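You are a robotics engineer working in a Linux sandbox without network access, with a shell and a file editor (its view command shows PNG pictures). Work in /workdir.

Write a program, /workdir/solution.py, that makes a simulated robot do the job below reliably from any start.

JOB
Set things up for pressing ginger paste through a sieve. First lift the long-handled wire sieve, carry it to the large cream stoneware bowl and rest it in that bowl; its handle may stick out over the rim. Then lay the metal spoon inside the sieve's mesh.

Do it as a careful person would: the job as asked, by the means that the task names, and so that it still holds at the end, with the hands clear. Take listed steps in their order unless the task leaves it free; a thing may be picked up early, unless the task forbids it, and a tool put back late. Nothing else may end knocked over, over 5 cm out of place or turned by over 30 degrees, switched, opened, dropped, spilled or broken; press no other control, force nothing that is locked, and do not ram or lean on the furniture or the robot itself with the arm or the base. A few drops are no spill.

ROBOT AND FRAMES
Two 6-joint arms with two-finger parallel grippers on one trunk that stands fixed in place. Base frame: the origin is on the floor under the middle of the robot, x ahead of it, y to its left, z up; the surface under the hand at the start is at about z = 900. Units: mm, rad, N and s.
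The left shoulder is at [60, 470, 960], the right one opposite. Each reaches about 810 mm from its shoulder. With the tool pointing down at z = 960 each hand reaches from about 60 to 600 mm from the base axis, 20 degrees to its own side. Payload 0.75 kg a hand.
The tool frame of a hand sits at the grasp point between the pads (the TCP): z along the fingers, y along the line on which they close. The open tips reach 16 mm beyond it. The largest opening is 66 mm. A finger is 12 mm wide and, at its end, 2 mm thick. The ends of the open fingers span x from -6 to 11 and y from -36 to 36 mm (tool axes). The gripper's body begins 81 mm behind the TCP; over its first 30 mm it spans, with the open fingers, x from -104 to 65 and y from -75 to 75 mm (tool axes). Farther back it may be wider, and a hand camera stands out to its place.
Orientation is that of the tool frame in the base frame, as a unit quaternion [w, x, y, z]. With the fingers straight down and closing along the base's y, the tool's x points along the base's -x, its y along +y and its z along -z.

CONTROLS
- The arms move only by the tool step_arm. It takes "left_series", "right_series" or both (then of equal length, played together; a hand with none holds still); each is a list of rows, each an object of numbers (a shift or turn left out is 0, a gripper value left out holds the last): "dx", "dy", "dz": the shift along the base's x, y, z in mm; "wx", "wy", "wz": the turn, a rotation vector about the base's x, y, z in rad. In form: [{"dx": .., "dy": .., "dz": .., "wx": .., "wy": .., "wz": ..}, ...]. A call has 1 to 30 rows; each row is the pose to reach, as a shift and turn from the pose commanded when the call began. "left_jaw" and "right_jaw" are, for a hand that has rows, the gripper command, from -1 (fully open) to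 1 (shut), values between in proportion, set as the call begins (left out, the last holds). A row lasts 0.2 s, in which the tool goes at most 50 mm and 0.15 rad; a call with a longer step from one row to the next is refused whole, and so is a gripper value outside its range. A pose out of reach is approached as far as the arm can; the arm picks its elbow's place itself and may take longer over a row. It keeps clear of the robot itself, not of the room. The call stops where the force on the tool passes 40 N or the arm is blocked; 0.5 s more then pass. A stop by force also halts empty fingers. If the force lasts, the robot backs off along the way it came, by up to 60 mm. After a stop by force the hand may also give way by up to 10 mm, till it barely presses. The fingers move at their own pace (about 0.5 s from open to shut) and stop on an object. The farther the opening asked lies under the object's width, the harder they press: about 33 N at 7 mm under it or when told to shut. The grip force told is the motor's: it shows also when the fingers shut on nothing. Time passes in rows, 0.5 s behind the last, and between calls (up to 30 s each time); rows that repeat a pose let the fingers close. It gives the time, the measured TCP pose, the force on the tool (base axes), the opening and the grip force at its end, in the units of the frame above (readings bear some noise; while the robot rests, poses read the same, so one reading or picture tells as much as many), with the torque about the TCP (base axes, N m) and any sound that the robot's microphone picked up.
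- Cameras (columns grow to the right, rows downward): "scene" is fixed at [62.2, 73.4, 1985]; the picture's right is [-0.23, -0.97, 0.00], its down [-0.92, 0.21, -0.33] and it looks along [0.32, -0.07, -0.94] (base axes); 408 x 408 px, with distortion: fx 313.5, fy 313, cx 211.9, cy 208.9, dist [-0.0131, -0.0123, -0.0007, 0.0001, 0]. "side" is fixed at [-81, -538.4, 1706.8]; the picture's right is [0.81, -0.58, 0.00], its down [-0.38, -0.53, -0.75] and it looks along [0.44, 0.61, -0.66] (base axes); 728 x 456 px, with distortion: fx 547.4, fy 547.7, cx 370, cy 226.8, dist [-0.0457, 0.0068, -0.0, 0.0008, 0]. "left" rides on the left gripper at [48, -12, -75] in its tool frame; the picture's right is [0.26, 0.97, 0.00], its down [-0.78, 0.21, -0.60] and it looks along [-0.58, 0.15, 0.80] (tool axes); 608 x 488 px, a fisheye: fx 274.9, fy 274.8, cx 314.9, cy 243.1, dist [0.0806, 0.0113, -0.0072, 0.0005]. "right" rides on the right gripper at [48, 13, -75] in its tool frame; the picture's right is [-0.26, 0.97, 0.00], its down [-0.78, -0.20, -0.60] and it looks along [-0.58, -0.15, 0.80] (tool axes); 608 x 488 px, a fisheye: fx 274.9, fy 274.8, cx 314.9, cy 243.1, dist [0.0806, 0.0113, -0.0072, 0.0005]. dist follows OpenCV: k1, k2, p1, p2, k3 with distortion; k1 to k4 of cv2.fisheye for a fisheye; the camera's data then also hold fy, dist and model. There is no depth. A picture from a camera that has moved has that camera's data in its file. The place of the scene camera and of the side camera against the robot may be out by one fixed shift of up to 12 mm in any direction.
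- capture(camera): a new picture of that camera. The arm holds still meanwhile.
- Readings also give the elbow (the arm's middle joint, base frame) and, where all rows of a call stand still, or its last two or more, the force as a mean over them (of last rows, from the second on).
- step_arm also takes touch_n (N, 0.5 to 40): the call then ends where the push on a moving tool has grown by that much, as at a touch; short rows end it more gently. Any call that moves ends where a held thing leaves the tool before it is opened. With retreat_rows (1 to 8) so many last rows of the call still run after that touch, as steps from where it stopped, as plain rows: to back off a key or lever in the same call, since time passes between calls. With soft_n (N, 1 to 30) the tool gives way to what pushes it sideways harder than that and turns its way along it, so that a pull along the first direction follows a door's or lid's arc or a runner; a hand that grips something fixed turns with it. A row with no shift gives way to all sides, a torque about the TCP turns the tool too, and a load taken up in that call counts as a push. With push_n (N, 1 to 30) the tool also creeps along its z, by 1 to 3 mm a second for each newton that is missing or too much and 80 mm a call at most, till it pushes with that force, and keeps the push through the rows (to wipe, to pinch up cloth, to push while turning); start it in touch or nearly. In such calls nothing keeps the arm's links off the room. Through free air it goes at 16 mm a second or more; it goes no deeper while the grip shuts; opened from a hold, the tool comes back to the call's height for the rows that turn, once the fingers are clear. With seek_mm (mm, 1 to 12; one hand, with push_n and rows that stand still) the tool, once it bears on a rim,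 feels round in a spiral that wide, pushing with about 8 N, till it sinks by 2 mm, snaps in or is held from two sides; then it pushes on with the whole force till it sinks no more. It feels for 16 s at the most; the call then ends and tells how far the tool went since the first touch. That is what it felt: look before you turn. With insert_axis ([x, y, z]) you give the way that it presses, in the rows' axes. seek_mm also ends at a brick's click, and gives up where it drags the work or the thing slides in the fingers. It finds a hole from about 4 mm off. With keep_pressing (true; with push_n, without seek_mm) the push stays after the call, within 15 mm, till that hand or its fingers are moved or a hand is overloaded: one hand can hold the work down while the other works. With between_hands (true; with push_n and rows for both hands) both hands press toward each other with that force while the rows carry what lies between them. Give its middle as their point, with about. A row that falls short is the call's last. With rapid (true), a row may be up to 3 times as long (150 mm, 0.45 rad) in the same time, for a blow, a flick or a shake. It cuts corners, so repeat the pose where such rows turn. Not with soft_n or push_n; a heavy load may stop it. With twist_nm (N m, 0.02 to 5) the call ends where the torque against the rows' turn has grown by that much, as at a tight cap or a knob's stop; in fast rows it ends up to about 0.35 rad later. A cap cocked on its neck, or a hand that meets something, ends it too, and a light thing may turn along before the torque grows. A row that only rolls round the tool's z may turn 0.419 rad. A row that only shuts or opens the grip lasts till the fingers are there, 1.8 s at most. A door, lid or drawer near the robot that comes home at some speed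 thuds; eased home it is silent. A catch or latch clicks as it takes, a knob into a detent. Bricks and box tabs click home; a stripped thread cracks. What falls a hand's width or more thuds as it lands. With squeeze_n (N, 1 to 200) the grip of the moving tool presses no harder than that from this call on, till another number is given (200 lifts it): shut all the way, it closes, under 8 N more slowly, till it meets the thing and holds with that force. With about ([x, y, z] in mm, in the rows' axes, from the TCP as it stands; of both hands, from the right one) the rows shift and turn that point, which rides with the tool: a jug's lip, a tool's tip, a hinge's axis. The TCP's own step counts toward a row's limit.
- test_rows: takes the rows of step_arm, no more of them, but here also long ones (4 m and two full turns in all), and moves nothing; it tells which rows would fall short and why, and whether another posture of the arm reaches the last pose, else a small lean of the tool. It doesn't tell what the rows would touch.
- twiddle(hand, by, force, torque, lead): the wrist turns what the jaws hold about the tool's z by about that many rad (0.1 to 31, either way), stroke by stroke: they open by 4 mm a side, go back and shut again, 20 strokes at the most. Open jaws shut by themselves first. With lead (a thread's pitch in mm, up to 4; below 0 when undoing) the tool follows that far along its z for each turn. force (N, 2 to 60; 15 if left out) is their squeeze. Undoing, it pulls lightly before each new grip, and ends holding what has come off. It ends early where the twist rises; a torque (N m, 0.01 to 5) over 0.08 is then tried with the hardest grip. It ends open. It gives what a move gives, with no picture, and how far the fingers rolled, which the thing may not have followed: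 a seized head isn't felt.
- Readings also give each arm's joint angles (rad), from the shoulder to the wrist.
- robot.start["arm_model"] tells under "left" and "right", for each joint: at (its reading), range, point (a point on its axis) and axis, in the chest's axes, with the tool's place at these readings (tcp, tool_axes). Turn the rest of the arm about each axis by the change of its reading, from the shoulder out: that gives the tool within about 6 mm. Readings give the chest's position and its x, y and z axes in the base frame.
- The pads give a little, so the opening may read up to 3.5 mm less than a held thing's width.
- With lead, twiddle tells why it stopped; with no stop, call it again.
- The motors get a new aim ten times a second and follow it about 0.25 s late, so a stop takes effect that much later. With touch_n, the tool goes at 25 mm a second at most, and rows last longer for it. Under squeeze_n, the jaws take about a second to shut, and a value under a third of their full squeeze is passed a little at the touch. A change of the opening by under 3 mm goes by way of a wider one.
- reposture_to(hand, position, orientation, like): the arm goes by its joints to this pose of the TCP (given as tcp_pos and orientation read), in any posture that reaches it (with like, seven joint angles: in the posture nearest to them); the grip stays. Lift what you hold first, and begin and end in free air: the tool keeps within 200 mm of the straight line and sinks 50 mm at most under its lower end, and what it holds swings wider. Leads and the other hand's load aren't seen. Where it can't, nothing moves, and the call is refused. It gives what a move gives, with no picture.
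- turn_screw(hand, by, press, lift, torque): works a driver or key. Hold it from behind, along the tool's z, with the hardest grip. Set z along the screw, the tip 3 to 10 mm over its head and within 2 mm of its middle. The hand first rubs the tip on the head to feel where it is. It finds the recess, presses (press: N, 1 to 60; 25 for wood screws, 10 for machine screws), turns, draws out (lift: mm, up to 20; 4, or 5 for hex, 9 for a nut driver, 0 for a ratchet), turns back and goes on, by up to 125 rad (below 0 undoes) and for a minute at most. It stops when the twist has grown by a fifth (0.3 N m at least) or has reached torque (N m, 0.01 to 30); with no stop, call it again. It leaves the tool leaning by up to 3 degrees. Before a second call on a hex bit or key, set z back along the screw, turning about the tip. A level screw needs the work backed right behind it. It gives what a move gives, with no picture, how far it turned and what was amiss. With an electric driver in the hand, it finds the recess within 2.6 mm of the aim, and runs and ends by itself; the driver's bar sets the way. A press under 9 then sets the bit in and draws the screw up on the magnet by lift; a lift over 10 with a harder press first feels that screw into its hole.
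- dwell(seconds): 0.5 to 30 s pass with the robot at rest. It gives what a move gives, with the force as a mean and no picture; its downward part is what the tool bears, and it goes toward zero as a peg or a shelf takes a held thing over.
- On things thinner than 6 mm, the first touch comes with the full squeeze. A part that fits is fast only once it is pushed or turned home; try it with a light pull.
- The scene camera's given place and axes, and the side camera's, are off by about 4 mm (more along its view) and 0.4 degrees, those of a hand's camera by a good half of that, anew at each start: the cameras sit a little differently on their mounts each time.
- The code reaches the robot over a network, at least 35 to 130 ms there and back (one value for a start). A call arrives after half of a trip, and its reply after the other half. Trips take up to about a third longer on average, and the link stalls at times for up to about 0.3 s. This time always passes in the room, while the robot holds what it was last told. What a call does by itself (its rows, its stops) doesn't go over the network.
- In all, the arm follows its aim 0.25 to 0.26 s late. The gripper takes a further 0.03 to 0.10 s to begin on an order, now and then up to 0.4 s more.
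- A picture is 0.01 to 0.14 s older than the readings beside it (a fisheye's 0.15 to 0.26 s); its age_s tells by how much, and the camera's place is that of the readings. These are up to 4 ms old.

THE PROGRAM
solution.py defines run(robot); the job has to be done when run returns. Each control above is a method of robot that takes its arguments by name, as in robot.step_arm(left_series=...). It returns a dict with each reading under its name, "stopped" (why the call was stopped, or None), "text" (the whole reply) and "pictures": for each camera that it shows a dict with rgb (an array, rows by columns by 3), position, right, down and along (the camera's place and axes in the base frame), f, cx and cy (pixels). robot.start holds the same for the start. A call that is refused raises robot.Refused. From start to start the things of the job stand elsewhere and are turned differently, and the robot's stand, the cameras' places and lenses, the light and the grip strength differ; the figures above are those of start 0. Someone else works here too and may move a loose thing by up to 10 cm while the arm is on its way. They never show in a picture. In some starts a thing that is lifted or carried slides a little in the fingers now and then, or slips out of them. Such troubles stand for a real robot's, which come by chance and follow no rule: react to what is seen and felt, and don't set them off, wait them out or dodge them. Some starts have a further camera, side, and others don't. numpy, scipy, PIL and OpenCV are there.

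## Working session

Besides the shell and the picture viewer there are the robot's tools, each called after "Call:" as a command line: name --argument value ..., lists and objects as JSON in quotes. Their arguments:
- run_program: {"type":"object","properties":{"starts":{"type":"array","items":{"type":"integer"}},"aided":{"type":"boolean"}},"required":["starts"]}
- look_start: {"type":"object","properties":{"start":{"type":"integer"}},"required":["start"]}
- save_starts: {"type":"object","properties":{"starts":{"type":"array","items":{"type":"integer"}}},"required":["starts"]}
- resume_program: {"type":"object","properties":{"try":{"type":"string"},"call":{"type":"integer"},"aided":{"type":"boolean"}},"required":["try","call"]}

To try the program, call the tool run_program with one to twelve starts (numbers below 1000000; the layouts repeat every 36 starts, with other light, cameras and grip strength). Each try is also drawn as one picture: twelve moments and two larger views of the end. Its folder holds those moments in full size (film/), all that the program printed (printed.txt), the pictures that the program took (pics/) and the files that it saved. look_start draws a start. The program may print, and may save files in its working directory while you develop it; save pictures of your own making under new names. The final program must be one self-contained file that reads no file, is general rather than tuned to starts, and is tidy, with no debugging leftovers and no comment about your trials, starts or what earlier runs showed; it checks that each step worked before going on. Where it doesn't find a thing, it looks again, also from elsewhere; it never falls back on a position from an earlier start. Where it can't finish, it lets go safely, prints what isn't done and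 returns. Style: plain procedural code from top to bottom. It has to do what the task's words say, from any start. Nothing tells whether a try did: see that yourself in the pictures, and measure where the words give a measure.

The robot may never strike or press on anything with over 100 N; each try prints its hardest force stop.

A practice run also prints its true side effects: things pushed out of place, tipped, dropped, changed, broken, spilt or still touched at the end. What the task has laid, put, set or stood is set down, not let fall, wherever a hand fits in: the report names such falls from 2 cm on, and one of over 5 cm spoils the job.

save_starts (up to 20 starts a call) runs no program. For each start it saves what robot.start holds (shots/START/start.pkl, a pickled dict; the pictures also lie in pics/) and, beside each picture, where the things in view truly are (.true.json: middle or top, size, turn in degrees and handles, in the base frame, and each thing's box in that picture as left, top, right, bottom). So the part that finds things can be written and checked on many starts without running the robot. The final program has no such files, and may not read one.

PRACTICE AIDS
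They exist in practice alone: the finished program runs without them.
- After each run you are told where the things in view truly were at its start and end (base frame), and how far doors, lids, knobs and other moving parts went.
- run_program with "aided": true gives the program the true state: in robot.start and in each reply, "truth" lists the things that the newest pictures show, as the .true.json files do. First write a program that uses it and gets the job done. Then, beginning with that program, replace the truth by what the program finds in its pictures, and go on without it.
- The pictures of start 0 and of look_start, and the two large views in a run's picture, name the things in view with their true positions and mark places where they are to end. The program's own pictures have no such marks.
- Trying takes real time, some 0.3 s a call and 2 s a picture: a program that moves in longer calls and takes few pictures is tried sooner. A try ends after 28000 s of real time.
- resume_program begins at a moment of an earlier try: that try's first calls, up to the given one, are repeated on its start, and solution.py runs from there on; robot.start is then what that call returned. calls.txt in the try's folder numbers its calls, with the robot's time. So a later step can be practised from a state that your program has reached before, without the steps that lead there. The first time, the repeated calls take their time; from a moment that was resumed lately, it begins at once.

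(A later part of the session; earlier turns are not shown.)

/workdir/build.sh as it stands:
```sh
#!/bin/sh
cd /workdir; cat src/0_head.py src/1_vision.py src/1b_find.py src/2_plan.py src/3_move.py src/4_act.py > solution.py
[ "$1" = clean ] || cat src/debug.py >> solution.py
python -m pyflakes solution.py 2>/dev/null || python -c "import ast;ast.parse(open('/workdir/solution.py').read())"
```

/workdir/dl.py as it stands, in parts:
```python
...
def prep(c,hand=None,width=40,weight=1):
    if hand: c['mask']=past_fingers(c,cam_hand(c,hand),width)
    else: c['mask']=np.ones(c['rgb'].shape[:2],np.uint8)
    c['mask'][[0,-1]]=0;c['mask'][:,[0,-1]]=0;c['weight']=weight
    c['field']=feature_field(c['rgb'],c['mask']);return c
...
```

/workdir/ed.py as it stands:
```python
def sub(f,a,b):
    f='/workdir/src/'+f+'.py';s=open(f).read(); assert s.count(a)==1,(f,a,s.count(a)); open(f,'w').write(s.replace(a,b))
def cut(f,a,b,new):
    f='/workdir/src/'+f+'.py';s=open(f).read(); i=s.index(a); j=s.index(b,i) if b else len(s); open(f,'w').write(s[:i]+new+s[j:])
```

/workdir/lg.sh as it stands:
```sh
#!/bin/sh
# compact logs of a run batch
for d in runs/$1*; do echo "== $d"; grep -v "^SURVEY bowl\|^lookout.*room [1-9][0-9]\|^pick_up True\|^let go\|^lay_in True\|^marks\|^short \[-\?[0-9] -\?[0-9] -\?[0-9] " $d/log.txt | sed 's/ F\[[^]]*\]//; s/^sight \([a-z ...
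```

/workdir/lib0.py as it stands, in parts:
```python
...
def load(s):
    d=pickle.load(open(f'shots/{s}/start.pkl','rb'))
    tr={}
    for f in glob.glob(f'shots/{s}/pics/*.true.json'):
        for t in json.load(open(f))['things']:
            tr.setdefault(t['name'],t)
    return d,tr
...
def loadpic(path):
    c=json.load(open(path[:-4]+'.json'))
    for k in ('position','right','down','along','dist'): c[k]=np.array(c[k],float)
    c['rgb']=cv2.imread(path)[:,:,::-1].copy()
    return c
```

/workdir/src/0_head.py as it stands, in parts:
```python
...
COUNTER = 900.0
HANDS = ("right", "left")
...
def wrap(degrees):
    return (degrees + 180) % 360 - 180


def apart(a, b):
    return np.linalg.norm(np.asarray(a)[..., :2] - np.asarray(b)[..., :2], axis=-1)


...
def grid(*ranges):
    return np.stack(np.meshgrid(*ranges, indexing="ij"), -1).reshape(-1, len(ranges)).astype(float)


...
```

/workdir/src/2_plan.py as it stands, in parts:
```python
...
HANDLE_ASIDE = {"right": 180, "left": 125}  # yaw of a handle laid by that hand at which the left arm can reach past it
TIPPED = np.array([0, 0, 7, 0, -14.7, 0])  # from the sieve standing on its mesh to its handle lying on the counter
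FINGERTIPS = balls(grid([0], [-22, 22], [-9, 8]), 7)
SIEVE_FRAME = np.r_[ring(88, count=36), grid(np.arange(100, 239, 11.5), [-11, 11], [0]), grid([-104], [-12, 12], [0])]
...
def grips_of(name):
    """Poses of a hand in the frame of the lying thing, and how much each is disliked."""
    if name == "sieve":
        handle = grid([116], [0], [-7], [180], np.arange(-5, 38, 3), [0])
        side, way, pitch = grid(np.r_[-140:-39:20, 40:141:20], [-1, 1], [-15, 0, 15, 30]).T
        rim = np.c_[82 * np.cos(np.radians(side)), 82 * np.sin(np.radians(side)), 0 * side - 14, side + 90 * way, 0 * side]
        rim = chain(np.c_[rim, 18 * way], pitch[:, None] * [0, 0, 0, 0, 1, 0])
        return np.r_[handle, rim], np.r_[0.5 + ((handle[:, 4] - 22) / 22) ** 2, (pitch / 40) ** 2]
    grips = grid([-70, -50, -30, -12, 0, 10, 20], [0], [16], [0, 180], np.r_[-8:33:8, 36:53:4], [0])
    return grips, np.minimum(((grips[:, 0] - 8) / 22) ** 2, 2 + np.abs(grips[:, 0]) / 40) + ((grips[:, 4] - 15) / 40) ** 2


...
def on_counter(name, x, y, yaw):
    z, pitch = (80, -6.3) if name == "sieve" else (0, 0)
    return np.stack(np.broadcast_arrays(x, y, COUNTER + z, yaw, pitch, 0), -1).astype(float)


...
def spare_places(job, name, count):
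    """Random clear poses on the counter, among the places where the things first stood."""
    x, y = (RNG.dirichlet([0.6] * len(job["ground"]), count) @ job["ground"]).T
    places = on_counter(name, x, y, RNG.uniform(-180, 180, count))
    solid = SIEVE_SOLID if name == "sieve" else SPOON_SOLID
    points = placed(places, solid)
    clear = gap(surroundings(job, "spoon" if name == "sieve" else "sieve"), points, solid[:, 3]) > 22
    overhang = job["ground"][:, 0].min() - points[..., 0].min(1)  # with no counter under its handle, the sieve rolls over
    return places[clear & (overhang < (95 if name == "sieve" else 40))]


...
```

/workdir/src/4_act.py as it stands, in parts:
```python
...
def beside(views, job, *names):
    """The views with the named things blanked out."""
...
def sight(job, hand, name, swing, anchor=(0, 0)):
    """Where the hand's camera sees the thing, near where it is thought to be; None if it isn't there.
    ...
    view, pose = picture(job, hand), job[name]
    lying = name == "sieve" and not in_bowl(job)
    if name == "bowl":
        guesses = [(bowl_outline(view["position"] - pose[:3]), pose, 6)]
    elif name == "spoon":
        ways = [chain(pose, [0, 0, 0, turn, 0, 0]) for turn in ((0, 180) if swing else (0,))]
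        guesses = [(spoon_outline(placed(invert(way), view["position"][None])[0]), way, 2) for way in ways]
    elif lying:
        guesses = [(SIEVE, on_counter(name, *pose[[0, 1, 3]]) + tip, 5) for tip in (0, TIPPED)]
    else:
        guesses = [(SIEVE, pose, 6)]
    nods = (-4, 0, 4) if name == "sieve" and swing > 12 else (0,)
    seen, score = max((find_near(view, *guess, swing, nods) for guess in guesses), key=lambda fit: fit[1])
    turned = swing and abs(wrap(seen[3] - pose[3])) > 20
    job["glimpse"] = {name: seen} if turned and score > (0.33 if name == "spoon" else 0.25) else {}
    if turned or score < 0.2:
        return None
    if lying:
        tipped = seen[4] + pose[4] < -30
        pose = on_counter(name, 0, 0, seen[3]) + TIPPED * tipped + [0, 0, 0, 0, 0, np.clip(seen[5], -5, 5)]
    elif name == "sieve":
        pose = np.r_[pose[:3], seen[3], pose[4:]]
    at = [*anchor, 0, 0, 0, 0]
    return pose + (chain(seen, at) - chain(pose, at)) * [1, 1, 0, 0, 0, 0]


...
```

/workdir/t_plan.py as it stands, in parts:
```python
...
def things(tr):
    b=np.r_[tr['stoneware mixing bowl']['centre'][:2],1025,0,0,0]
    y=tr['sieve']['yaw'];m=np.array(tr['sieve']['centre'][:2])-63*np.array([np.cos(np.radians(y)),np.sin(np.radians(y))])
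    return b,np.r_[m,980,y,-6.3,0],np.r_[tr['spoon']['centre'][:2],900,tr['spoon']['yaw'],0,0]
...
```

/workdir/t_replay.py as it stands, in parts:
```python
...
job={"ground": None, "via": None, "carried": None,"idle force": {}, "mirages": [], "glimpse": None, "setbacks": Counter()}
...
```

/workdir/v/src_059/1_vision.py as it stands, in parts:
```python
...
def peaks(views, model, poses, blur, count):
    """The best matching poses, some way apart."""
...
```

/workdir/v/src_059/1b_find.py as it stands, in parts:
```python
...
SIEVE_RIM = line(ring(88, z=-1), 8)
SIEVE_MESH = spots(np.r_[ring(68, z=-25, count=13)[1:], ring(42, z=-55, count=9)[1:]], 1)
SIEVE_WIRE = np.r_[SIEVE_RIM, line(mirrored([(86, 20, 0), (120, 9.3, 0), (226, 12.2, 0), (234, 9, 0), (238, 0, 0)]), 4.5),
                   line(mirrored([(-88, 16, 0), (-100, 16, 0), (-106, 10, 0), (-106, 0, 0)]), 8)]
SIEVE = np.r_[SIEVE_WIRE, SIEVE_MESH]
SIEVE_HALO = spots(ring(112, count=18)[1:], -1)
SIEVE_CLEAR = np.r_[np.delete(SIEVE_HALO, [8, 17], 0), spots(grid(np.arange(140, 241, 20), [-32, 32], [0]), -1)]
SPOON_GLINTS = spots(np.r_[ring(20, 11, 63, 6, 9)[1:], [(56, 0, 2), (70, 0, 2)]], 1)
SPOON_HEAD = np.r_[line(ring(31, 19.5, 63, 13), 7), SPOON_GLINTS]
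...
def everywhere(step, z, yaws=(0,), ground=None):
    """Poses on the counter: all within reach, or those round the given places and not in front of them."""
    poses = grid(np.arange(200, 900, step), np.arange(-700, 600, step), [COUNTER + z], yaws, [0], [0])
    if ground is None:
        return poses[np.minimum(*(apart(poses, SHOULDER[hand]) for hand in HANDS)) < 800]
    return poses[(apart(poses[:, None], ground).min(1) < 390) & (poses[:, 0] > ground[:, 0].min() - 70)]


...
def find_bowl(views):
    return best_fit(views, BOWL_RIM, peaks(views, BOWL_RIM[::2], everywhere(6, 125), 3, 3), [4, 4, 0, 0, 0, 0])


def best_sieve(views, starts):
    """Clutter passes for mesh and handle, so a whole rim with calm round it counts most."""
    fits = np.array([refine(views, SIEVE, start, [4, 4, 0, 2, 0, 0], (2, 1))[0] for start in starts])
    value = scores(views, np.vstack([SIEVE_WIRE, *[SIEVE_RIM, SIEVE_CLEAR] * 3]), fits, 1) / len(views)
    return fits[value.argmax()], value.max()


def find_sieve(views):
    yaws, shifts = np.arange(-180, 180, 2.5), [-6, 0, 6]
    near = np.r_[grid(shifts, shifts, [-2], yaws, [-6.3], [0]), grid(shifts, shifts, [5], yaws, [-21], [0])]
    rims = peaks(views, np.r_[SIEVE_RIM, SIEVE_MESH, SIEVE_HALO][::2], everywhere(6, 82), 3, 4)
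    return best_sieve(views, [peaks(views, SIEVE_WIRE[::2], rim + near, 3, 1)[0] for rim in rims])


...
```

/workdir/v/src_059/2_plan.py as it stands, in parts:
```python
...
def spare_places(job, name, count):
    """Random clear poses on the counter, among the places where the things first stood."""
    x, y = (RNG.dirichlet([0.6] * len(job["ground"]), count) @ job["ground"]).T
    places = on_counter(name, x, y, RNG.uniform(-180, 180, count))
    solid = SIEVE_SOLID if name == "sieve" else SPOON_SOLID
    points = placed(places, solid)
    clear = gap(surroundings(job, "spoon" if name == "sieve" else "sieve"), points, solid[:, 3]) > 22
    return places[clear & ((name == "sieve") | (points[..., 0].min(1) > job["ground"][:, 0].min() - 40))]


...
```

Call:
run_program --starts '[2051,2019]' --aided true

```text
start 2051: the program ran to its end; ended at 73 s after 54 calls; force stops 0; side effects: sieve was dragged, not carried; picture: runs/065_start2051/film.png
truly, at the start (base frame, mm): sieve middle [400.0, -80.0, 946.0], turned -90.0 degrees; stoneware mixing bowl middle [418.0, 252.0, 962.0], turned -84.0 degrees; spoon middle [580.0, 20.0, 909.0], turned 0.0 degrees; batter tub lid middle [473.0, -385.0, 1105.0], turned -90.0 degrees; batter tub middle [473.0, -385.0, 1003.0], turned -90.0 degrees; spare tub lid middle [627.0, -559.0, 1107.0], turned -90.0 degrees; spare tub middle [627.0, -562.0, 1004.0], turned -90.0 degrees; yellow citrus reamer middle [574.0, -187.0, 1030.0], turned -90.0 degrees; juicer cup middle [566.0, -186.0, 961.0], turned -90.0 degrees
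truly, at the end (base frame, mm): sieve middle [388.0, -270.0, 939.0], turned -92.0 degrees; stoneware mixing bowl middle [418.0, 252.0, 962.0], turned -84.0 degrees; spoon middle [580.0, 20.0, 909.0], turned 0.0 degrees; juicer cup middle [566.0, -186.0, 961.0], turned -90.0 degrees; yellow citrus reamer middle [574.0, -187.0, 1030.0], turned -90.0 degrees; batter tub middle [485.0, -421.0, 1003.0], turned -86.0 degrees; batter tub lid middle [485.0, -421.0, 1105.0], turned -86.0 degrees; steel milk jug middle [669.0, -236.0, 947.0], turned -150.0 degrees; gold jar lid middle [694.0, -103.0, 1022.0], turned -70.0 degrees; ginger paste jar middle [694.0, -103.0, 962.0], turned -70.0 degrees; hand soap bottle middle [733.0, -40.0, 986.0], turned -65.0 degrees; hand soap pump middle [725.0, -36.0, 1091.0], slid to -0.0 (shut 0.0, open 12.0); spare tub middle [627.0, -562.0, 1004.0], turned -90.0 degrees; spare tub lid middle [627.0, -559.0, 1107.0], turned -90.0 degrees; front lid clip middle [788.0, -116.0, 1100.0], turned to 0.0 degrees (shut 0.0, open 110.0)
truly, parts that move: hand soap pump slides from 0 (shut) to 12 (open) mm: -0 at the start, -0 to -0 on the way, -0 at the end; front lid clip turns from 0 (shut) to 110 (open) degrees: 0 at the start, 0 to 0 on the way, 0 at the end
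no pick
no grip 116 455.34882304361366
no way
no grip 116 455.34882304361366
no way
no grip 116 455.34882304361366
no grip 116 448.7061893422048
no grip 116 455.34882304361366
no way
no grip 116 455.34882304361366
no way
no grip 116 455.34882304361366
no grip 116 448.7061893422048
no grip 116 455.34882304361366
no way
no grip 116 455.34882304361366

start 2019: the program ran to its end; ended at 59 s after 46 calls; force stops 1, the hardest at 40 N; side effects: sieve was dragged, not carried; picture: runs/065_start2019/film.png
truly, at the start (base frame, mm): sieve middle [450.0, -30.0, 946.0], turned -90.0 degrees; stoneware mixing bowl middle [450.0, 309.0, 962.0], turned -83.0 degrees; spoon middle [630.0, 70.0, 909.0], turned 0.0 degrees; batter tub lid middle [523.0, -335.0, 1105.0], turned -90.0 degrees; batter tub middle [523.0, -335.0, 1003.0], turned -90.0 degrees; spare tub lid middle [677.0, -509.0, 1107.0], turned -90.0 degrees; spare tub middle [677.0, -512.0, 1004.0], turned -90.0 degrees
truly, at the end (base frame, mm): sieve middle [557.0, -59.0, 939.0], turned -64.0 degrees; stoneware mixing bowl middle [450.0, 309.0, 962.0], turned -83.0 degrees; spoon middle [630.0, 70.0, 909.0], turned 0.0 degrees; yellow citrus reamer middle [655.0, -134.0, 1030.0], turned -95.0 degrees; juicer cup middle [647.0, -133.0, 961.0], turned -98.0 degrees; gold jar lid middle [744.0, -53.0, 1022.0], turned -70.0 degrees; steel milk jug middle [719.0, -186.0, 947.0], turned -150.0 degrees; ginger paste jar middle [744.0, -53.0, 962.0], turned -70.0 degrees; batter tub middle [523.0, -335.0, 1003.0], turned -90.0 degrees; batter tub lid middle [523.0, -335.0, 1105.0], turned -90.0 degrees; hand soap pump middle [775.0, 14.0, 1091.0], slid to -0.0 (shut 0.0, open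 12.0); hand soap bottle middle [783.0, 10.0, 986.0], turned -65.0 degrees; front lid clip middle [838.0, -66.0, 1100.0], turned to 0.0 degrees (shut 0.0, open 110.0); brown sugar bag middle [894.0, -59.0, 992.0], turned -83.0 degrees; blue cleaning cloth middle [895.0, -64.0, 1121.0], its own corners [[926.0, 18.0, 1129.0], [930.0, 14.0, 1128.0], [847.0, 5.0, 1122.0], [850.0, 7.0, 1123.0]], 18% lying open; tall food box middle [902.0, -58.0, 1007.0], turned -83.0 degrees
truly, parts that move: hand soap pump slides from 0 (shut) to 12 (open) mm: -0 at the start, -0 to -0 on the way, -0 at the end; front lid clip turns from 0 (shut) to 110 (open) degrees: 0 at the start, 0 to 0 on the way, 0 at the end
no pick
no grip 116 485174548.43323916
no grip 41 485165559.6563133
no grip 116 485174548.43323916
no grip 63 485167233.0869364
no grip 116 485174548.43323916
no grip 116 485174496.8373325
no grip 116 485174548.43323916
no grip 41 485165559.6563133
no grip 116 485174548.43323916
no grip 63 485167233.0869364
no grip 116 485174548.43323916
no grip 116 485174496.8373325
no grip 116 485174548.43323916
no grip 41 485165559.6563133
no grip 116 485174548.43323916
```

```bash
cd /workdir; cat runs/065_start2051/log.txt | cut -c1-200 | head -30; cat runs/065_start2019/log.txt | cut -c1-200 | head -30
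```

```text
SURVEY bowl 1.37 [9 2 0 0] | sieve_in_bowl 0.25 [80 -113 81 22] | sieve 0.57 [8 0 -1 0] | rea 1.8[588 -182] | jar 0.8[703 -101] | bot 0.5[745 -37] | tub 1.1[482 -384] | pan 1.1[727 299]
sight sieve 0.25 [387 -109 980 -87 -4 -1] err [-3 -7 -0 3 3 -1] pic 14
short [0 4 8 1 1 -1] of [392 -223 960 92 28 1]
light t32 r [394 -227 962 93 28 0] w0.0 g20 F[0 11 21]
light t41 r [391 -224 945 92 27 2] w0.0 g20 F[-4 4 10]
short [3 1 7 -0 1 -1] of [391 -220 938 92 28 1]
light t50 r [389 -225 930 93 27 1] w0.0 g3 F[2 4 24]
pick_up False t57 r [390 -222 936 93 28 0] w46.7 g0 F[-1 4 25]
let go t66 r [388 -230 990 92 26 2] w45.6 g0 F[-2 -2 -10]
route room -19 top 1188
route room -19 top 1180
route room -18 top 1188
route room -18 top 1180
route room -17 top 1188
END sieve [392 -219 988 -92 -21 -3] spoon [580 20 900 0 0 0] bowl [418 252]
short [3 -3 -5 0 -1 1] of [294 197 1212 -0 2 -2]
SURVEY bowl 1.54 [3 -9 0 0] | sieve_in_bowl 0.19 | sieve 0.49 [5 -10 -1 0] | rea 1.6[634 -142] | jar 0.5[758 -66] | bot 0.3[792 1] | tub 0.9[522 -336] | pan 1.1[763 352]
sight sieve 0.28 [523 1 980 -88 -4 -1] err [-4 -2 0 2 2 -4] pic 14
light t34 r [529 -112 964 92 29 1] w0.0 g0 F[-8 -3 8]
short [3 -1 7 0 1 -1] of [529 -108 957 91 28 1]
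light t43 r [532 -108 963 92 29 -0] w0.0 g25 F[11 3 27]
STOP t47 r [535 -105 964 92 29 0] w54.0 g0 F[-6 -2 -2] goal [532 -105 956 91 28 1] (right hand): the force on the tool passed its limit at 40
short [2 -1 8 0 0 -1] of [532 -105 956 91 28 1]
pick_up False t47 r [535 -105 964 92 29 0] w54.0 g0 F[-6 -2 -2]
let go t58 r [536 -105 1034 97 33 -10] w46.2 g0 F[23 13 5]
END sieve [536 -11 988 -64 -21 -4] spoon [630 70 900 0 0 0] bowl [450 309]
```

View /workdir/runs/065_start2051/film.png

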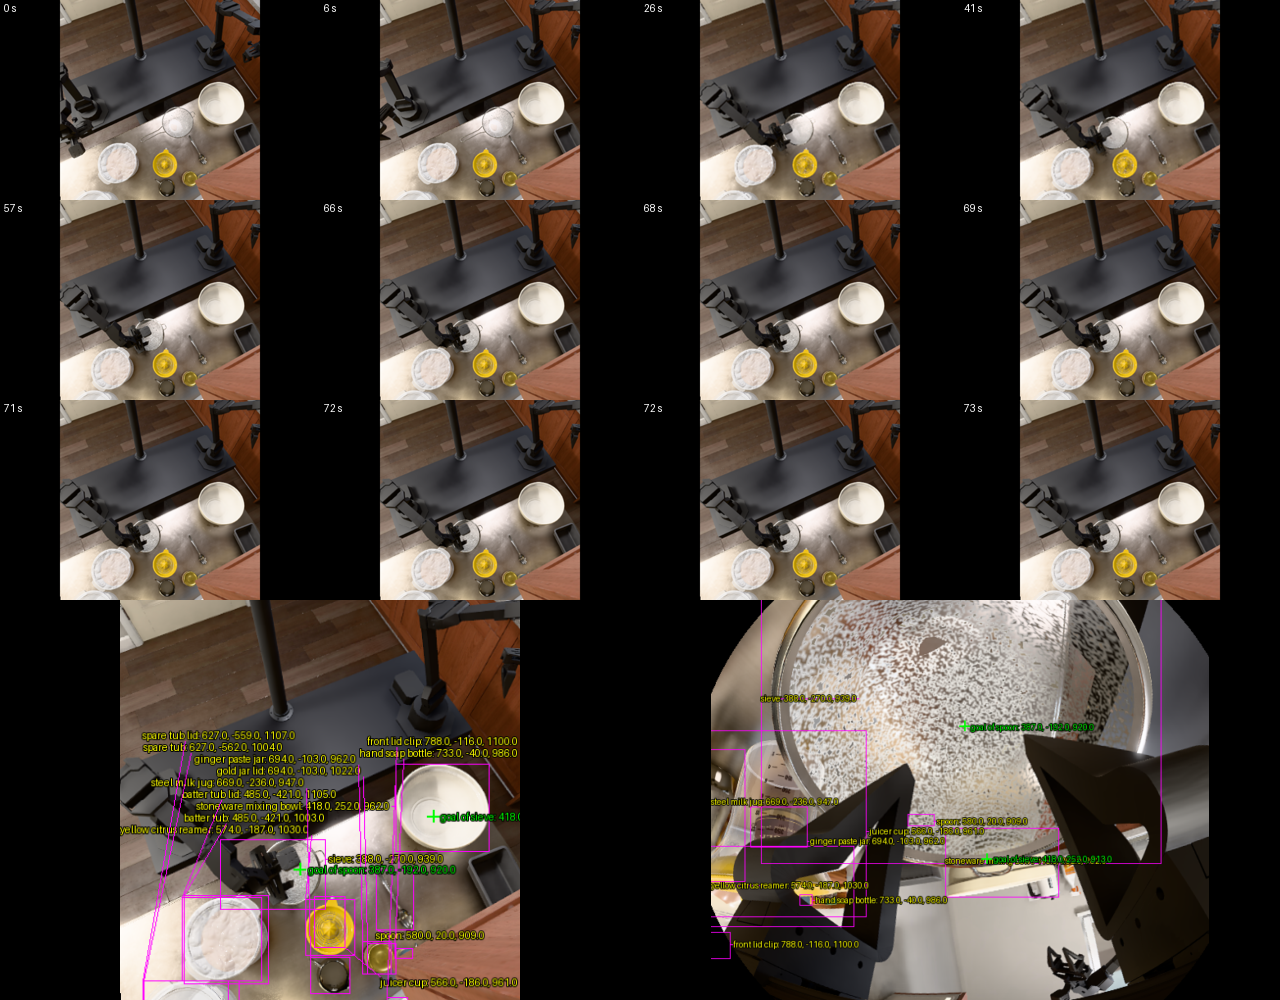

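Call:
run_program --starts '[1043,2044]' --aided true

```text
start 1043: the program ran to its end; ended at 742 s after 502 calls; force stops 0; side effects: none; picture: runs/066_start1043/film.png
truly, at the start (base frame, mm): sieve middle [400.0, -80.0, 946.0], turned -90.0 degrees; stoneware mixing bowl middle [418.0, 252.0, 962.0], turned -84.0 degrees; spoon middle [580.0, 20.0, 909.0], turned 0.0 degrees; batter tub lid middle [473.0, -385.0, 1105.0], turned -90.0 degrees; batter tub middle [473.0, -385.0, 1003.0], turned -90.0 degrees; spare tub lid middle [627.0, -559.0, 1107.0], turned -90.0 degrees; spare tub middle [627.0, -562.0, 1004.0], turned -90.0 degrees; yellow citrus reamer middle [574.0, -187.0, 1030.0], turned -90.0 degrees; juicer cup middle [566.0, -186.0, 961.0], turned -90.0 degrees
truly, at the end (base frame, mm): sieve middle [397.0, -109.0, 946.0], turned -93.0 degrees; stoneware mixing bowl middle [418.0, 252.0, 962.0], turned -84.0 degrees; spoon middle [580.0, 20.0, 909.0], turned 0.0 degrees; yellow citrus reamer middle [574.0, -187.0, 1030.0], turned -90.0 degrees; juicer cup middle [566.0, -186.0, 961.0], turned -90.0 degrees; batter tub middle [473.0, -385.0, 1003.0], turned -90.0 degrees; batter tub lid middle [473.0, -385.0, 1105.0], turned -90.0 degrees; gold jar lid middle [694.0, -103.0, 1022.0], turned -70.0 degrees; ginger paste jar middle [694.0, -103.0, 962.0], turned -70.0 degrees; steel milk jug middle [669.0, -236.0, 947.0], turned -150.0 degrees; hand soap pump middle [725.0, -36.0, 1091.0], slid to -0.0 (shut 0.0, open 12.0); hand soap bottle middle [733.0, -40.0, 986.0], turned -65.0 degrees; front lid clip middle [788.0, -116.0, 1100.0], turned to 0.0 degrees (shut 0.0, open 110.0)
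truly, parts that move: hand soap pump slides from 0 (shut) to 12 (open) mm: -0 at the start, -0 to -0 on the way, -0 at the end; front lid clip turns from 0 (shut) to 110 (open) degrees: 0 at the start, 0 to 0 on the way, 0 at the end
grip 116 pitch 1 to [ 408.  -35. -175.] before release [ 981. -175.    2.    5.] after [ 378.  -40.  980. -176.   -6.    3.]
grip 116 pitch 1 to [400. -17. -90.] before release [990. -90.   8.   4.] after [399. -40. 980. -94.  -6.   0.]
grip 41 pitch 1 to [ 408.  -35. -175.] before release [ 980. -170.   -5.   -1.] after [ 406.  -37.  980. -171.   -6.   -0.]
grip 116 pitch -1 to [400. -17. -90.] before release [981. -92.   6.   6.] after [406. -45. 980. -92.  -6.   3.]
grip 63 pitch -6 to [ 408.  -35. -175.] before release [ 981. -178.   -5.    1.] after [ 403.  -38.  980. -179.   -6.   -0.]
grip 116 pitch -1 to [400. -17. -90.] before release [980. -92.   1.   3.] after [404. -41. 980. -91.  -6.   3.]
grip 116 pitch -3 to [ 408.  -35. -175.] before release [ 980. -177.   -6.   -1.] after [ 403.  -40.  980. -177.   -6.   -0.]
grip 116 pitch -3 to [400. -17. -90.] before release [981. -91.   4.   3.] after [402. -47. 980. -94.  -6.   3.]
grip 41 pitch -4 to [ 408.  -35. -175.] before release [ 980. -175.   -6.    4.] after [ 401.  -40.  980. -175.   -6.    3.]
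grip 116 pitch -1 to [400. -17. -90.] before release [980. -92.   5.   2.] after [404. -45. 980. -94.  -6.  -0.]
grip 63 pitch -10 to [ 408.  -35. -175.] before release [ 980. -179.   -7.   -0.] after [ 405.  -37.  980. -179.   -6.    3.]
grip 116 pitch -1 to [400. -17. -90.] before release [981. -90.   6.   5.] after [401. -45. 980. -93.  -6.   0.]
grip 116 pitch 1 to [ 408.  -35. -175.] before release [ 981. -177.   -1.   -5.] after [ 395.  -36.  980. -177.   -6.   -0.]
grip 116 pitch 1 to [400. -17. -90.] before release [980. -92.   6.   2.] after [400. -44. 980. -92.  -6.   3.]
grip 41 pitch -4 to [ 408.  -35. -175.] before release [ 981. -175.   -5.    4.] after [ 400.  -39.  980. -176.   -6.    3.]
grip 116 pitch -1 to [400. -17. -90.] before release [982. -92.   6.  -4.] after [401. -45. 980. -94.  -6.   0.]

start 2044: the program ran to its end; ended at 234 s after 152 calls; force stops 0; side effects: sieve is still touched; picture: runs/066_start2044/film.png
truly, at the start (base frame, mm): sieve middle [400.0, -80.0, 946.0], turned -90.0 degrees; stoneware mixing bowl middle [450.0, 220.0, 962.0], turned -90.0 degrees; spoon middle [635.0, 99.0, 909.0], turned -87.0 degrees; batter tub lid middle [473.0, -385.0, 1105.0], turned -90.0 degrees; batter tub middle [473.0, -385.0, 1003.0], turned -90.0 degrees; spare tub lid middle [627.0, -559.0, 1107.0], turned -90.0 degrees; spare tub middle [627.0, -562.0, 1004.0], turned -90.0 degrees; yellow citrus reamer middle [574.0, -187.0, 1030.0], turned -90.0 degrees; juicer cup middle [566.0, -186.0, 961.0], turned -90.0 degrees
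truly, at the end (base frame, mm): sieve middle [331.0, -37.0, 919.0], turned -179.0 degrees; stoneware mixing bowl middle [450.0, 220.0, 962.0], turned -90.0 degrees; spoon middle [635.0, 99.0, 909.0], turned -87.0 degrees; yellow citrus reamer middle [574.0, -187.0, 1030.0], turned -90.0 degrees; juicer cup middle [566.0, -186.0, 961.0], turned -90.0 degrees; gold jar lid middle [694.0, -103.0, 1022.0], turned -70.0 degrees; ginger paste jar middle [694.0, -103.0, 962.0], turned -70.0 degrees; hand soap pump middle [725.0, -36.0, 1091.0], slid to -0.0 (shut 0.0, open 12.0); hand soap bottle middle [733.0, -40.0, 986.0], turned -65.0 degrees; batter tub middle [473.0, -385.0, 1003.0], turned -90.0 degrees; batter tub lid middle [473.0, -385.0, 1105.0], turned -90.0 degrees; steel milk jug middle [669.0, -236.0, 947.0], turned -150.0 degrees
truly, parts that move: hand soap pump slides from 0 (shut) to 12 (open) mm: -0 at the start, -0 to -0 on the way, -0 at the end; front lid clip turns from 0 (shut) to 110 (open) degrees: 0 at the start, 0 to 0 on the way, 0 at the end
grip 116 pitch 1 to [ 408.  -35. -175.] before release [ 981. -174.    3.   -3.] after [ 385.  -28.  980. -174.   -6.    0.]
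grip 116 pitch 1 to [400. -17. -90.] before release [979. -90.  -1.   3.] after [398. -31. 980. -90.  -6.   3.]
grip 41 pitch 1 to [ 408.  -35. -175.] before release [ 980. -167.   -6.    2.] after [ 408.  -23.  980. -167.   -6.    0.]
grip 116 pitch -1 to [400. -17. -90.] before release [981. -91.  -1.   4.] after [403. -28. 980. -91.  -6.   3.]
grip 63 pitch -6 to [ 408.  -35. -175.] before release [ 987. -171.  -16.   -9.] after [347. -45. 988. 178. -56. -16.]
```

```bash
cd /workdir
grep -n "TIPPED" src/*.py t_*.py | cut -c1-170; cat dl.py | head -40; cat > e_tmp.py <<'EOF'
from ed import *
sub('2_plan','''    overhang = job["ground"][:, 0].min() - points[..., 0].min(1)  # with no counter under its handle, the sieve rolls over
    return places[clear & (overhang < (95 if name == "sieve" else 40))]''',
'''    return places[clear & ((name == "sieve") | (points[..., 0].min(1) > job["ground"][:, 0].min() - 40))]''')
sub('2_plan','''        return np.r_[handle, rim], np.r_[0.5 + ((handle[:, 4] - 22) / 22) ** 2, (pitch / 40) ** 2]''',
'''        droop = np.where(np.abs(side) < 50, 7, 2.5)
        return np.r_[handle, rim], np.r_[0.5 + ((handle[:, 4] - 22) / 22) ** 2, droop + (pitch / 40) ** 2]''')
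sub('2_plan','''TIPPED = np.array([0, 0, 7, 0, -14.7, 0])  # from the sieve standing on its mesh to its handle lying on the counter
''','')
sub('1b_find','''SPOON_GLINTS = spots''','''# The sieve stands on its mesh, or has tipped onto its handle, or the handle hangs over the counter's edge.
SIEVE_STANCES = np.array([[0, 0, COUNTER + z, 0, pitch, 0] for z, pitch in ((80, -6.3), (87, -21), (91, -38))])
SPOON_GLINTS = spots''')
sub('1b_find','''    near = np.r_[grid(shifts, shifts, [-2], yaws, [-6.3], [0]), grid(shifts, shifts, [5], yaws, [-21], [0])]
    rims = peaks(views, np.r_[SIEVE_RIM, SIEVE_MESH, SIEVE_HALO][::2], everywhere(6, 82), 3, 4)
    return best_sieve(views, [peaks(views, SIEVE_WIRE[::2], rim + near, 3, 1)[0] for rim in rims])''',
'''    near = np.vstack([stance + grid(shifts, shifts, [0], yaws, [0], [0]) for stance in SIEVE_STANCES])
    near = near[(near[:, 4] > -30) | (np.abs(near[:, 3]) > 140)]
    places = everywhere(6, 82)
    places = np.r_[places, places[places[:, 0] < 480] + [0, 0, 9, 180, -38, 0]]
    rims = peaks(views, np.r_[SIEVE_RIM, SIEVE_MESH, SIEVE_HALO][::2], places, 3, 4)
    return best_sieve(views, [peaks(views, SIEVE_WIRE[::2], near + [*rim[:2], 0, 0, 0, 0], 3, 1)[0] for rim in rims])''')
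sub('4_act','''        guesses = [(SIEVE, on_counter(name, *pose[[0, 1, 3]]) + tip, 5) for tip in (0, TIPPED)]''',
'''        guesses = [(SIEVE, pose * [1, 1, 0, 1, 0, 0] + way, 5) for way in SIEVE_STANCES if abs(way[4] - pose[4]) < 20]''')
sub('4_act','''        tipped = seen[4] + pose[4] < -30
        pose = on_counter(name, 0, 0, seen[3]) + TIPPED * tipped + [0, 0, 0, 0, 0, np.clip(seen[5], -5, 5)]''',
'''        stance = SIEVE_STANCES[np.digitize((seen[4] + pose[4]) / 2, [-15, -29])]
        pose = stance + [0, 0, 0, seen[3], 0, np.clip(seen[5], -5, 5)]''')
EOF
python e_tmp.py; ./build.sh; cat t_replay.py | head -40
```

```text
src/2_plan.py:13:TIPPED = np.array([0, 0, 7, 0, -14.7, 0])  # from the sieve standing on its mesh to its handle lying on the counter
src/4_act.py:86:        guesses = [(SIEVE, on_counter(name, *pose[[0, 1, 3]]) + tip, 5) for tip in (0, TIPPED)]
src/4_act.py:97:        pose = on_counter(name, 0, 0, seen[3]) + TIPPED * tipped + [0, 0, 0, 0, 0, np.clip(seen[5], -5, 5)]
import sys,time,re,json,glob,os
exec(''.join(open(f'/workdir/src/{n}.py').read() for n in('0_head','1_vision','1b_find','2_plan')))
from lib0 import load,tile,save,loadpic
cv2.setNumThreads(1)
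np.set_printoptions(suppress=True,precision=1,linewidth=190)
MOUNT={'right':([48,13,-75],[-0.26,0.97,0],[-0.58,-0.15,0.80]),'left':([48,-12,-75],[0.26,0.97,0],[-0.58,0.15,0.80])}
def cam_hand(c,hand):
    p,r,a=[np.array(v,float) for v in MOUNT[hand]]
    R=Rot.align_vectors([c['right'],c['along']],[r,a])[0]
    return posed(c['position']-R.apply(p),R*TOOL_DOWN)
def prep(c,hand=None,width=40,weight=1):
    if hand: c['mask']=past_fingers(c,cam_hand(c,hand),width)
    else: c['mask']=np.ones(c['rgb'].shape[:2],np.uint8)
    c['mask'][[0,-1]]=0;c['mask'][:,[0,-1]]=0;c['weight']=weight
    c['field']=feature_field(c['rgb'],c['mask']);return c
def draw(c,items,sc=1,mask=True):
    im=c['rgb'].copy()
    if mask and 'mask' in c: im[(cv2.dilate(c['mask'],np.ones((3,3)))-c['mask'])>0]=(0,160,255)
    im=cv2.resize(im,None,fx=sc,fy=sc,interpolation=cv2.INTER_CUBIC if sc>1 else cv2.INTER_AREA).copy()
    for model,pose in items:
        if pose is None: continue
        u,v=project(c,placed(pose,model))
        for a,b,w in zip(u,v,model[:,6]+model[:,7] if model.shape[1]>6 else np.ones(len(u))): cv2.circle(im,(int((a+.5)*sc),int((b+.5)*sc)),1,(0,255,0) if w>0 else (255,0,0),-1)
    return im
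def label(im,t):
    cv2.putText(im,t,(4,16),0,0.5,(0,0,0),3);cv2.putText(im,t,(4,16),0,0.5,(255,255,0),1);return im
from dl import *
exec(open('src/3_move.py').read()); exec(open('src/4_act.py').read())
R=sys.argv[1]
files=sorted(glob.glob(R+'/pics/*.png'))
nums=[(int(os.path.basename(f)[:3]),os.path.basename(f)[4:-4],f) for f in files if not os.path.basename(f).startswith('000')]
sets=[nums[i:i+4] for i in range(len(nums)-3) if [n[1] for n in nums[i:i+4]]==['scene','side','right','left'] and nums[i+3][0]==nums[i][0]+3]
job={"ground": None, "via": None, "carried": None,"idle force": {}, "mirages": [], "glimpse": None, "setbacks": Counter()}
park=lambda *a:None
def seek(job,finder,views,least):
    p,s=finder(views); print('   seek %.2f'%s,p); return p
np.set_printoptions(precision=0)
for st in sets[:int(sys.argv[2])]:
    P={n:f for _,n,f in st}
    picture=lambda job,n: prep(loadpic(P[n]),n if n in HANDS else None,66)
    room_views=lambda job:[picture(job,'scene'),picture(job,'side')]
    print('==',st[0][0])
    views=survey(job)
    pose,score=find_spoon(views,job['ground'][:3]); job['spoon']=pose
    job["ground"] = np.r_[job["ground"], job["spoon"][None, :2]][:4]
    print('   spoon %.2f'%score,pose)
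    if in_bowl(job): print('   PLAN',plan_move(job,'spoon'))
    import pickle; pickle.dump(job,open('/tmp/job%d.pkl'%st[0][0],'wb'))
```

```bash
cd /workdir; cat > t_tmp.py <<'EOF'
from dl import *
exec(open('src/3_move.py').read()); exec(open('src/4_act.py').read())
np.set_printoptions(precision=0)
job={'bowl':np.array([451,233,1025,0,0,0.])}
for R,names in (('064_start2044',['045_scene','046_side']),('064_start2044',['045_scene']),('064_start2044',['048_right']),('064_start2044',['093_scene','094_side'])):
    views=[prep(loadpic(f'runs/{R}/pics/{n}.png'),n[4:] if n[4:] in HANDS else None,66) for n in names]
    t=time.time();print(names,find_sieve(beside(views,job,'bowl')),'%.1fs'%(time.time()-t))
job.update(sieve=np.array([357,-26,991,-170,-38,0.]),glimpse={})
for n in ('063_left','068_left'):
    picture=lambda job,h: prep(loadpic(f'runs/064_start2044/pics/{n}.png'),'left',66 if n<'064' else 54)
    print(n,sight(job,'left','sieve',16,(116,0)))
EOF
OMP_NUM_THREADS=1 python t_tmp.py; cat > t_tmp2.py <<'EOF'
from t_plan import *
from multiprocessing import Pool
exec(open('src/3_move.py').read()); exec(open('src/4_act.py').read())
def one(s):
    d,tr=load(s);b,sv,sp=things(tr);out='%d'%s
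    for cams in (('scene','side'),('scene',)):
        views=[prep(dict(d['pictures'][c])) for c in cams];job={'bowl':find_bowl(views)[0]}
        p,sc=find_sieve(beside(views,job,'bowl'));e=wrap(p-sv)
        out+=' %.2f%s'%(sc,' BAD %s'%e if apart(p,sv)>35 or abs(e[3])>8 or abs(e[4])>20 else '')
    return out
print(' | '.join(Pool(2).map(one,range(0,72,2))))
EOF
time OMP_NUM_THREADS=1 python t_tmp2.py
```

```text
['045_scene', '046_side'] (array([ 351.,   -9.,  991., -173.,  -38.,    0.]), np.float64(0.3810511207031424)) 0.9s
['045_scene'] (array([ 349.,  -11.,  991., -175.,  -38.,    0.]), np.float64(0.4878327064635888)) 0.5s
['048_right'] (array([ 345.,  -22.,  991., -172.,  -38.,    0.]), np.float64(0.38858269554838326)) 0.6s
['093_scene', '094_side'] (array([ 560., -163.,  987.,  169.,  -21.,    0.]), np.float64(0.1788061476911051)) 0.9s
063_left [ 354.  -17.  991. -172.  -38.   -5.]
068_left [ 357.  -20.  991. -175.  -38.   -5.]
0 0.49 0.43 BAD [ 12.   3.   0. 107.   0.   0.] | 2 0.54 0.53 | 4 0.48 0.53 | 6 0.48 0.60 | 8 0.43 0.31 BAD [ 10.   5.   0. -18.   0.   0.] | 10 0.46 0.63 | 12 0.48 0.50 | 14 0.47 0.48 | 16 0.34 0.30 BAD [ 11.   9.   0. -21.   0.   0.] | 18 0.48 0.50 | 20 0.42 0.39 | 22 0.46 0.55 | 24 0.47 0.39 | 26 0.48 0.67 | 28 0.54 0.60 | 30 0.49 0.48 | 32 0.43 0.49 | 34 0.47 0.45 | 36 0.53 0.47 | 38 0.44 0.64 | 40 0.43 0.34 BAD [  6. -12.   0. -21.   0.   0.] | 42 0.35 0.50 | 44 0.33 0.43 | 46 0.52 0.55 | 48 0.52 0.55 | 50 0.45 0.45 | 52 0.34 0.34 BAD [-161. -176.    7.   28.  -15.    0.] | 54 0.48 0.47 BAD [ 10.   0.   7. 102. -15.   0.] | 56 0.53 0.50 | 58 0.52 0.62 | 60 0.54 0.64 | 62 0.38 0.44 | 64 0.50 0.52 | 66 0.50 0.46 | 68 0.43 0.35 BAD [ -2. -10.   0. -23.   0.   0.] | 70 0.44 0.48
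real	0m40.045s
user	1m10.654s
sys	0m0.613s
```

```bash
cd /workdir; sed -n '36,48p' runs/064_start2044/calls.txt | cut -c1-100; grep -n "capture" runs/064_start123/calls.txt | sed -n '20,36p' | cut -c1-80
```

```text
36 71.3 s capture
37 71.4 s capture
38 75.7 s step_arm
39 75.8 s capture
40 77.3 s step_arm
41 79.6 s step_arm
42 79.7 s capture
43 79.9 s capture
44 90.5 s step_arm
45 91.5 s step_arm
46 91.6 s capture
47 91.7 s capture
48 92.2 s capture
57:57 103.4 s capture
60:60 117.7 s capture
61:61 117.8 s capture
62:62 118.3 s capture
65:65 123.0 s capture
69:69 128.8 s capture
76:76 142.9 s capture
81:81 150.7 s capture
82:82 150.8 s capture
96:96 176.4 s capture
97:97 176.5 s capture
98:98 177.9 s capture
99:99 178.1 s capture
103:103 199.5 s capture
107:107 208.6 s capture
110:110 217.5 s capture
111:111 217.5 s capture
```

Call:
resume_program --try "064_start2044" --call 35 --aided true

```text
start 2044: the program ran to its end; ended at 1069 s after 387 calls; force stops 0; side effects: spoon on the floor; spoon was dropped, not set down; picture: runs/067_start2044/film.png
truly, at the start (base frame, mm): sieve middle [400.0, -80.0, 946.0], turned -90.0 degrees; stoneware mixing bowl middle [450.0, 220.0, 962.0], turned -90.0 degrees; spoon middle [635.0, 99.0, 909.0], turned -87.0 degrees; batter tub lid middle [473.0, -385.0, 1105.0], turned -90.0 degrees; batter tub middle [473.0, -385.0, 1003.0], turned -90.0 degrees; spare tub lid middle [627.0, -559.0, 1107.0], turned -90.0 degrees; spare tub middle [627.0, -562.0, 1004.0], turned -90.0 degrees; yellow citrus reamer middle [574.0, -187.0, 1030.0], turned -90.0 degrees; juicer cup middle [566.0, -186.0, 961.0], turned -90.0 degrees
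truly, at the end (base frame, mm): sieve middle [404.0, 299.0, 991.0], turned 126.0 degrees; stoneware mixing bowl middle [450.0, 221.0, 962.0], turned -91.0 degrees; spoon middle [403.0, -118.0, 10.0], turned -14.0 degrees; batter tub lid middle [473.0, -385.0, 1105.0], turned -90.0 degrees; batter tub middle [473.0, -385.0, 1003.0], turned -90.0 degrees; spare tub lid middle [627.0, -559.0, 1107.0], turned -90.0 degrees; spare tub middle [627.0, -562.0, 1004.0], turned -90.0 degrees
truly, parts that move: hand soap pump slides from 0 (shut) to 12 (open) mm: -0 at the start, -0 to -0 on the way, -0 at the end; front lid clip turns from 0 (shut) to 110 (open) degrees: 0 at the start, 0 to 0 on the way, 0 at the end; right lid clip turns from 0 (shut) to 110 (open) degrees: 0 at the start, 0 to 0 on the way, 0 at the end
Not done: the spoon is not in the sieve; it did not work out in twenty goes
```

Call:
resume_program --try "064_start123" --call 95 --aided true

```text
start 123: the program ran to its end; ended at 1223 s after 474 calls; force stops 0; side effects: none; picture: runs/068_start123/film.png
truly, at the start (base frame, mm): sieve middle [400.0, -180.0, 946.0], turned -90.0 degrees; stoneware mixing bowl middle [408.0, 153.0, 962.0], turned 91.0 degrees; spoon middle [646.0, 28.0, 909.0], turned 155.0 degrees; batter tub lid middle [473.0, -485.0, 1105.0], turned -90.0 degrees; batter tub middle [473.0, -485.0, 1003.0], turned -90.0 degrees; yellow citrus reamer middle [574.0, -287.0, 1030.0], turned -90.0 degrees; spare tub lid middle [627.0, -659.0, 1107.0], turned -90.0 degrees; juicer cup middle [566.0, -286.0, 961.0], turned -90.0 degrees; spare tub middle [627.0, -662.0, 1004.0], turned -90.0 degrees
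truly, at the end (base frame, mm): sieve middle [332.0, 91.0, 991.0], turned -139.0 degrees; stoneware mixing bowl middle [401.0, 150.0, 962.0], turned 88.0 degrees; spoon middle [457.0, 35.0, 909.0], turned -141.0 degrees; batter tub lid middle [473.0, -485.0, 1105.0], turned -90.0 degrees; batter tub middle [473.0, -485.0, 1003.0], turned -90.0 degrees; spare tub lid middle [627.0, -659.0, 1107.0], turned -90.0 degrees; yellow citrus reamer middle [574.0, -287.0, 1030.0], turned -90.0 degrees; juicer cup middle [566.0, -286.0, 961.0], turned -90.0 degrees
truly, parts that move: hand soap pump slides from 0 (shut) to 12 (open) mm: -0 at the start, -0 to -0 on the way, -0 at the end; front lid clip turns from 0 (shut) to 110 (open) degrees: 0 at the start, 0 to 0 on the way, 0 at the end; left lid clip turns from 0 (shut) to 110 (open) degrees: 0 at the start, 0 to 0 on the way, 0 at the end
Not done: the spoon is not in the sieve; it did not work out in twenty goes
```

```bash
cd /workdir; ./lg.sh 067 | head -60
```

```text
== runs/067_start2044
SURVEY spoon 0.43 [-2 2 3 -0]
PLAN sieve cost 1.0 left [116 0 -7 180 19 0] via None
rest cost 0.2 [442 246 998 125 31 0] hand [386 327 1044 -55 12 0]
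  see bowl 0.53 err [9 3 -1 1 -1 1] pic 9
  see sieve 0.44 err [4 -3 0 1 -2 5] pic 12
  see sieve 0.40 err [9 -5 0 -1 -2 2] pic 16
light t105 l [274 -27 912 1 57 8] w21.8 g10
sq200 in hand [108 7 -10 -178 45 -5] sieve [992 -172 -13 -6] t111 l [274 -28 958 3 57 6] w20.8 g31
rest cost 0.2 [450 236 998 125 34 0] hand [393 317 1044 -55 6 0]
follow False 0.76 | 0.70 held [101 2 -11 180 43 1] pic 31
touch True t140 l [395 316 1034 -55 7 0] w20.8 g11 dz -10
SURVEY spoon 0.42 [-3 3 1 -0]
PLAN spoon cost 10.5 right [82 -25 20 -147 -0 -54] via [299 26 900 -87 0 0]
  see spoon 0.46 err [-4 -11 -1 2 3 7] pic 53
  see spoon 0.41 err [-4 -13 -3 1 2 5] pic 60
touch True t202 r [615 5 916 126 1 -55] w19.5 g0 dz -4
slid True t204 r [635 22 916 126 0 -55] w19.5 g0 spoon [640 104 900 -85 -2 14]
slid True t207 r [637 24 917 126 0 -55] w19.5 g0 spoon [642 106 900 -83 -2 14]
shut t211 r [638 24 917 126 0 -55] w1.3 g33
slid True t214 r [613 1 914 126 0 -53] w1.3 g33 spoon [620 87 908 -79 -4 17]
touch True t235 r [278 -72 914 126 -0 -54] w0.7 g33 dz -7
SOUND heard: thud
slid True t242 r [264 -85 912 125 -1 -52] w22.4 g0 spoon [403 -118 1 -14 -4 177]
SURVEY spoon 0.31 [-59 -73 155 4]
PLAN spoon cost 9.9 right [54 27 21 15 0 -44] via [262 -12 900 133 0 0]
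  see spoon 0.29 err [-106 -80 178 106 6 -179] pic 102
SURVEY spoon 0.39 [-105 -69 101 4]
PLAN spoon cost 4.3 left [10 0 16 180 48 0] via [308 9 900 -154 0 0]
  see spoon 0.33 err [-98 -52 178 -75 10 -176] pic 112
SURVEY spoon 0.39 [-105 -69 101 4]
PLAN spoon cost 5.0 right [10 0 16 0 24 0] via [362 -3 900 -8 0 0]
  see spoon 0.37 err [-108 -60 178 104 -2 -176] pic 122
  see spoon 0.38 err [-106 -37 179 105 6 -176] pic 126
  see spoon 0.40 err [-107 -8 179 106 9 -176] pic 129
touch True t370 r [298 -111 916 87 25 -0] w41.9 g0 dz -0
shut t374 r [300 -111 916 87 26 -1] w0.0 g25
pick_up False t374 r [300 -111 916 87 26 -1] w0.0 g25
short [0 0 16 1 2 -1] of [299 -110 1180 87 26 -0]
SURVEY spoon 0.30 [-50 -83 160 4]
PLAN spoon cost 13.8 right [56 27 21 10 0 -42] via [330 19 900 142 0 0]
  see spoon 0.17 err [62 -114 178 -172 2 -176] pic 150
SURVEY spoon 0.39 [-105 -70 101 4]
PLAN spoon cost 6.1 left [10 0 16 180 52 0] via [296 0 900 -154 0 0]
  see spoon 0.33 err [-98 -53 178 -75 10 -175] pic 161
SURVEY spoon 0.38 [-105 -72 101 4]
PLAN spoon cost 7.5 left [10 0 16 180 48 0] via [328 25 900 -151 0 0]
  see spoon 0.34 err [-99 -65 178 -75 11 -180] pic 172
SURVEY spoon 0.37 [-109 -57 105 4]
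PLAN spoon cost 6.1 left [10 0 16 0 44 0] via None
rest cost 0.4 [415 290 986 -56 -44 0] hand [425 275 990 -56 0 0]
  see sieve 0.33 err [4 3 -0 2 -0 -1] pic 184
  see spoon 0.39 err [-103 -83 179 -78 11 -176] pic 187
  see spoon 0.36 err [-107 -101 178 -78 7 -176] pic 193
  see spoon 0.35 err [-109 -126 179 -80 10 -175] pic 197
short [-9 20 -5 -6 10 7] of [294 -254 928 -89 44 0]
touch True t561 l [286 -235 911 -96 56 9] w41.9 g0 dz -5
shut t566 l [294 -233 912 -95 56 8] w0.0 g25
pick_up False t566 l [294 -233 912 -95 56 8] w0.0 g25
short [7 -9 15 -1 0 1] of [247 -101 1180 -105 45 22]
```

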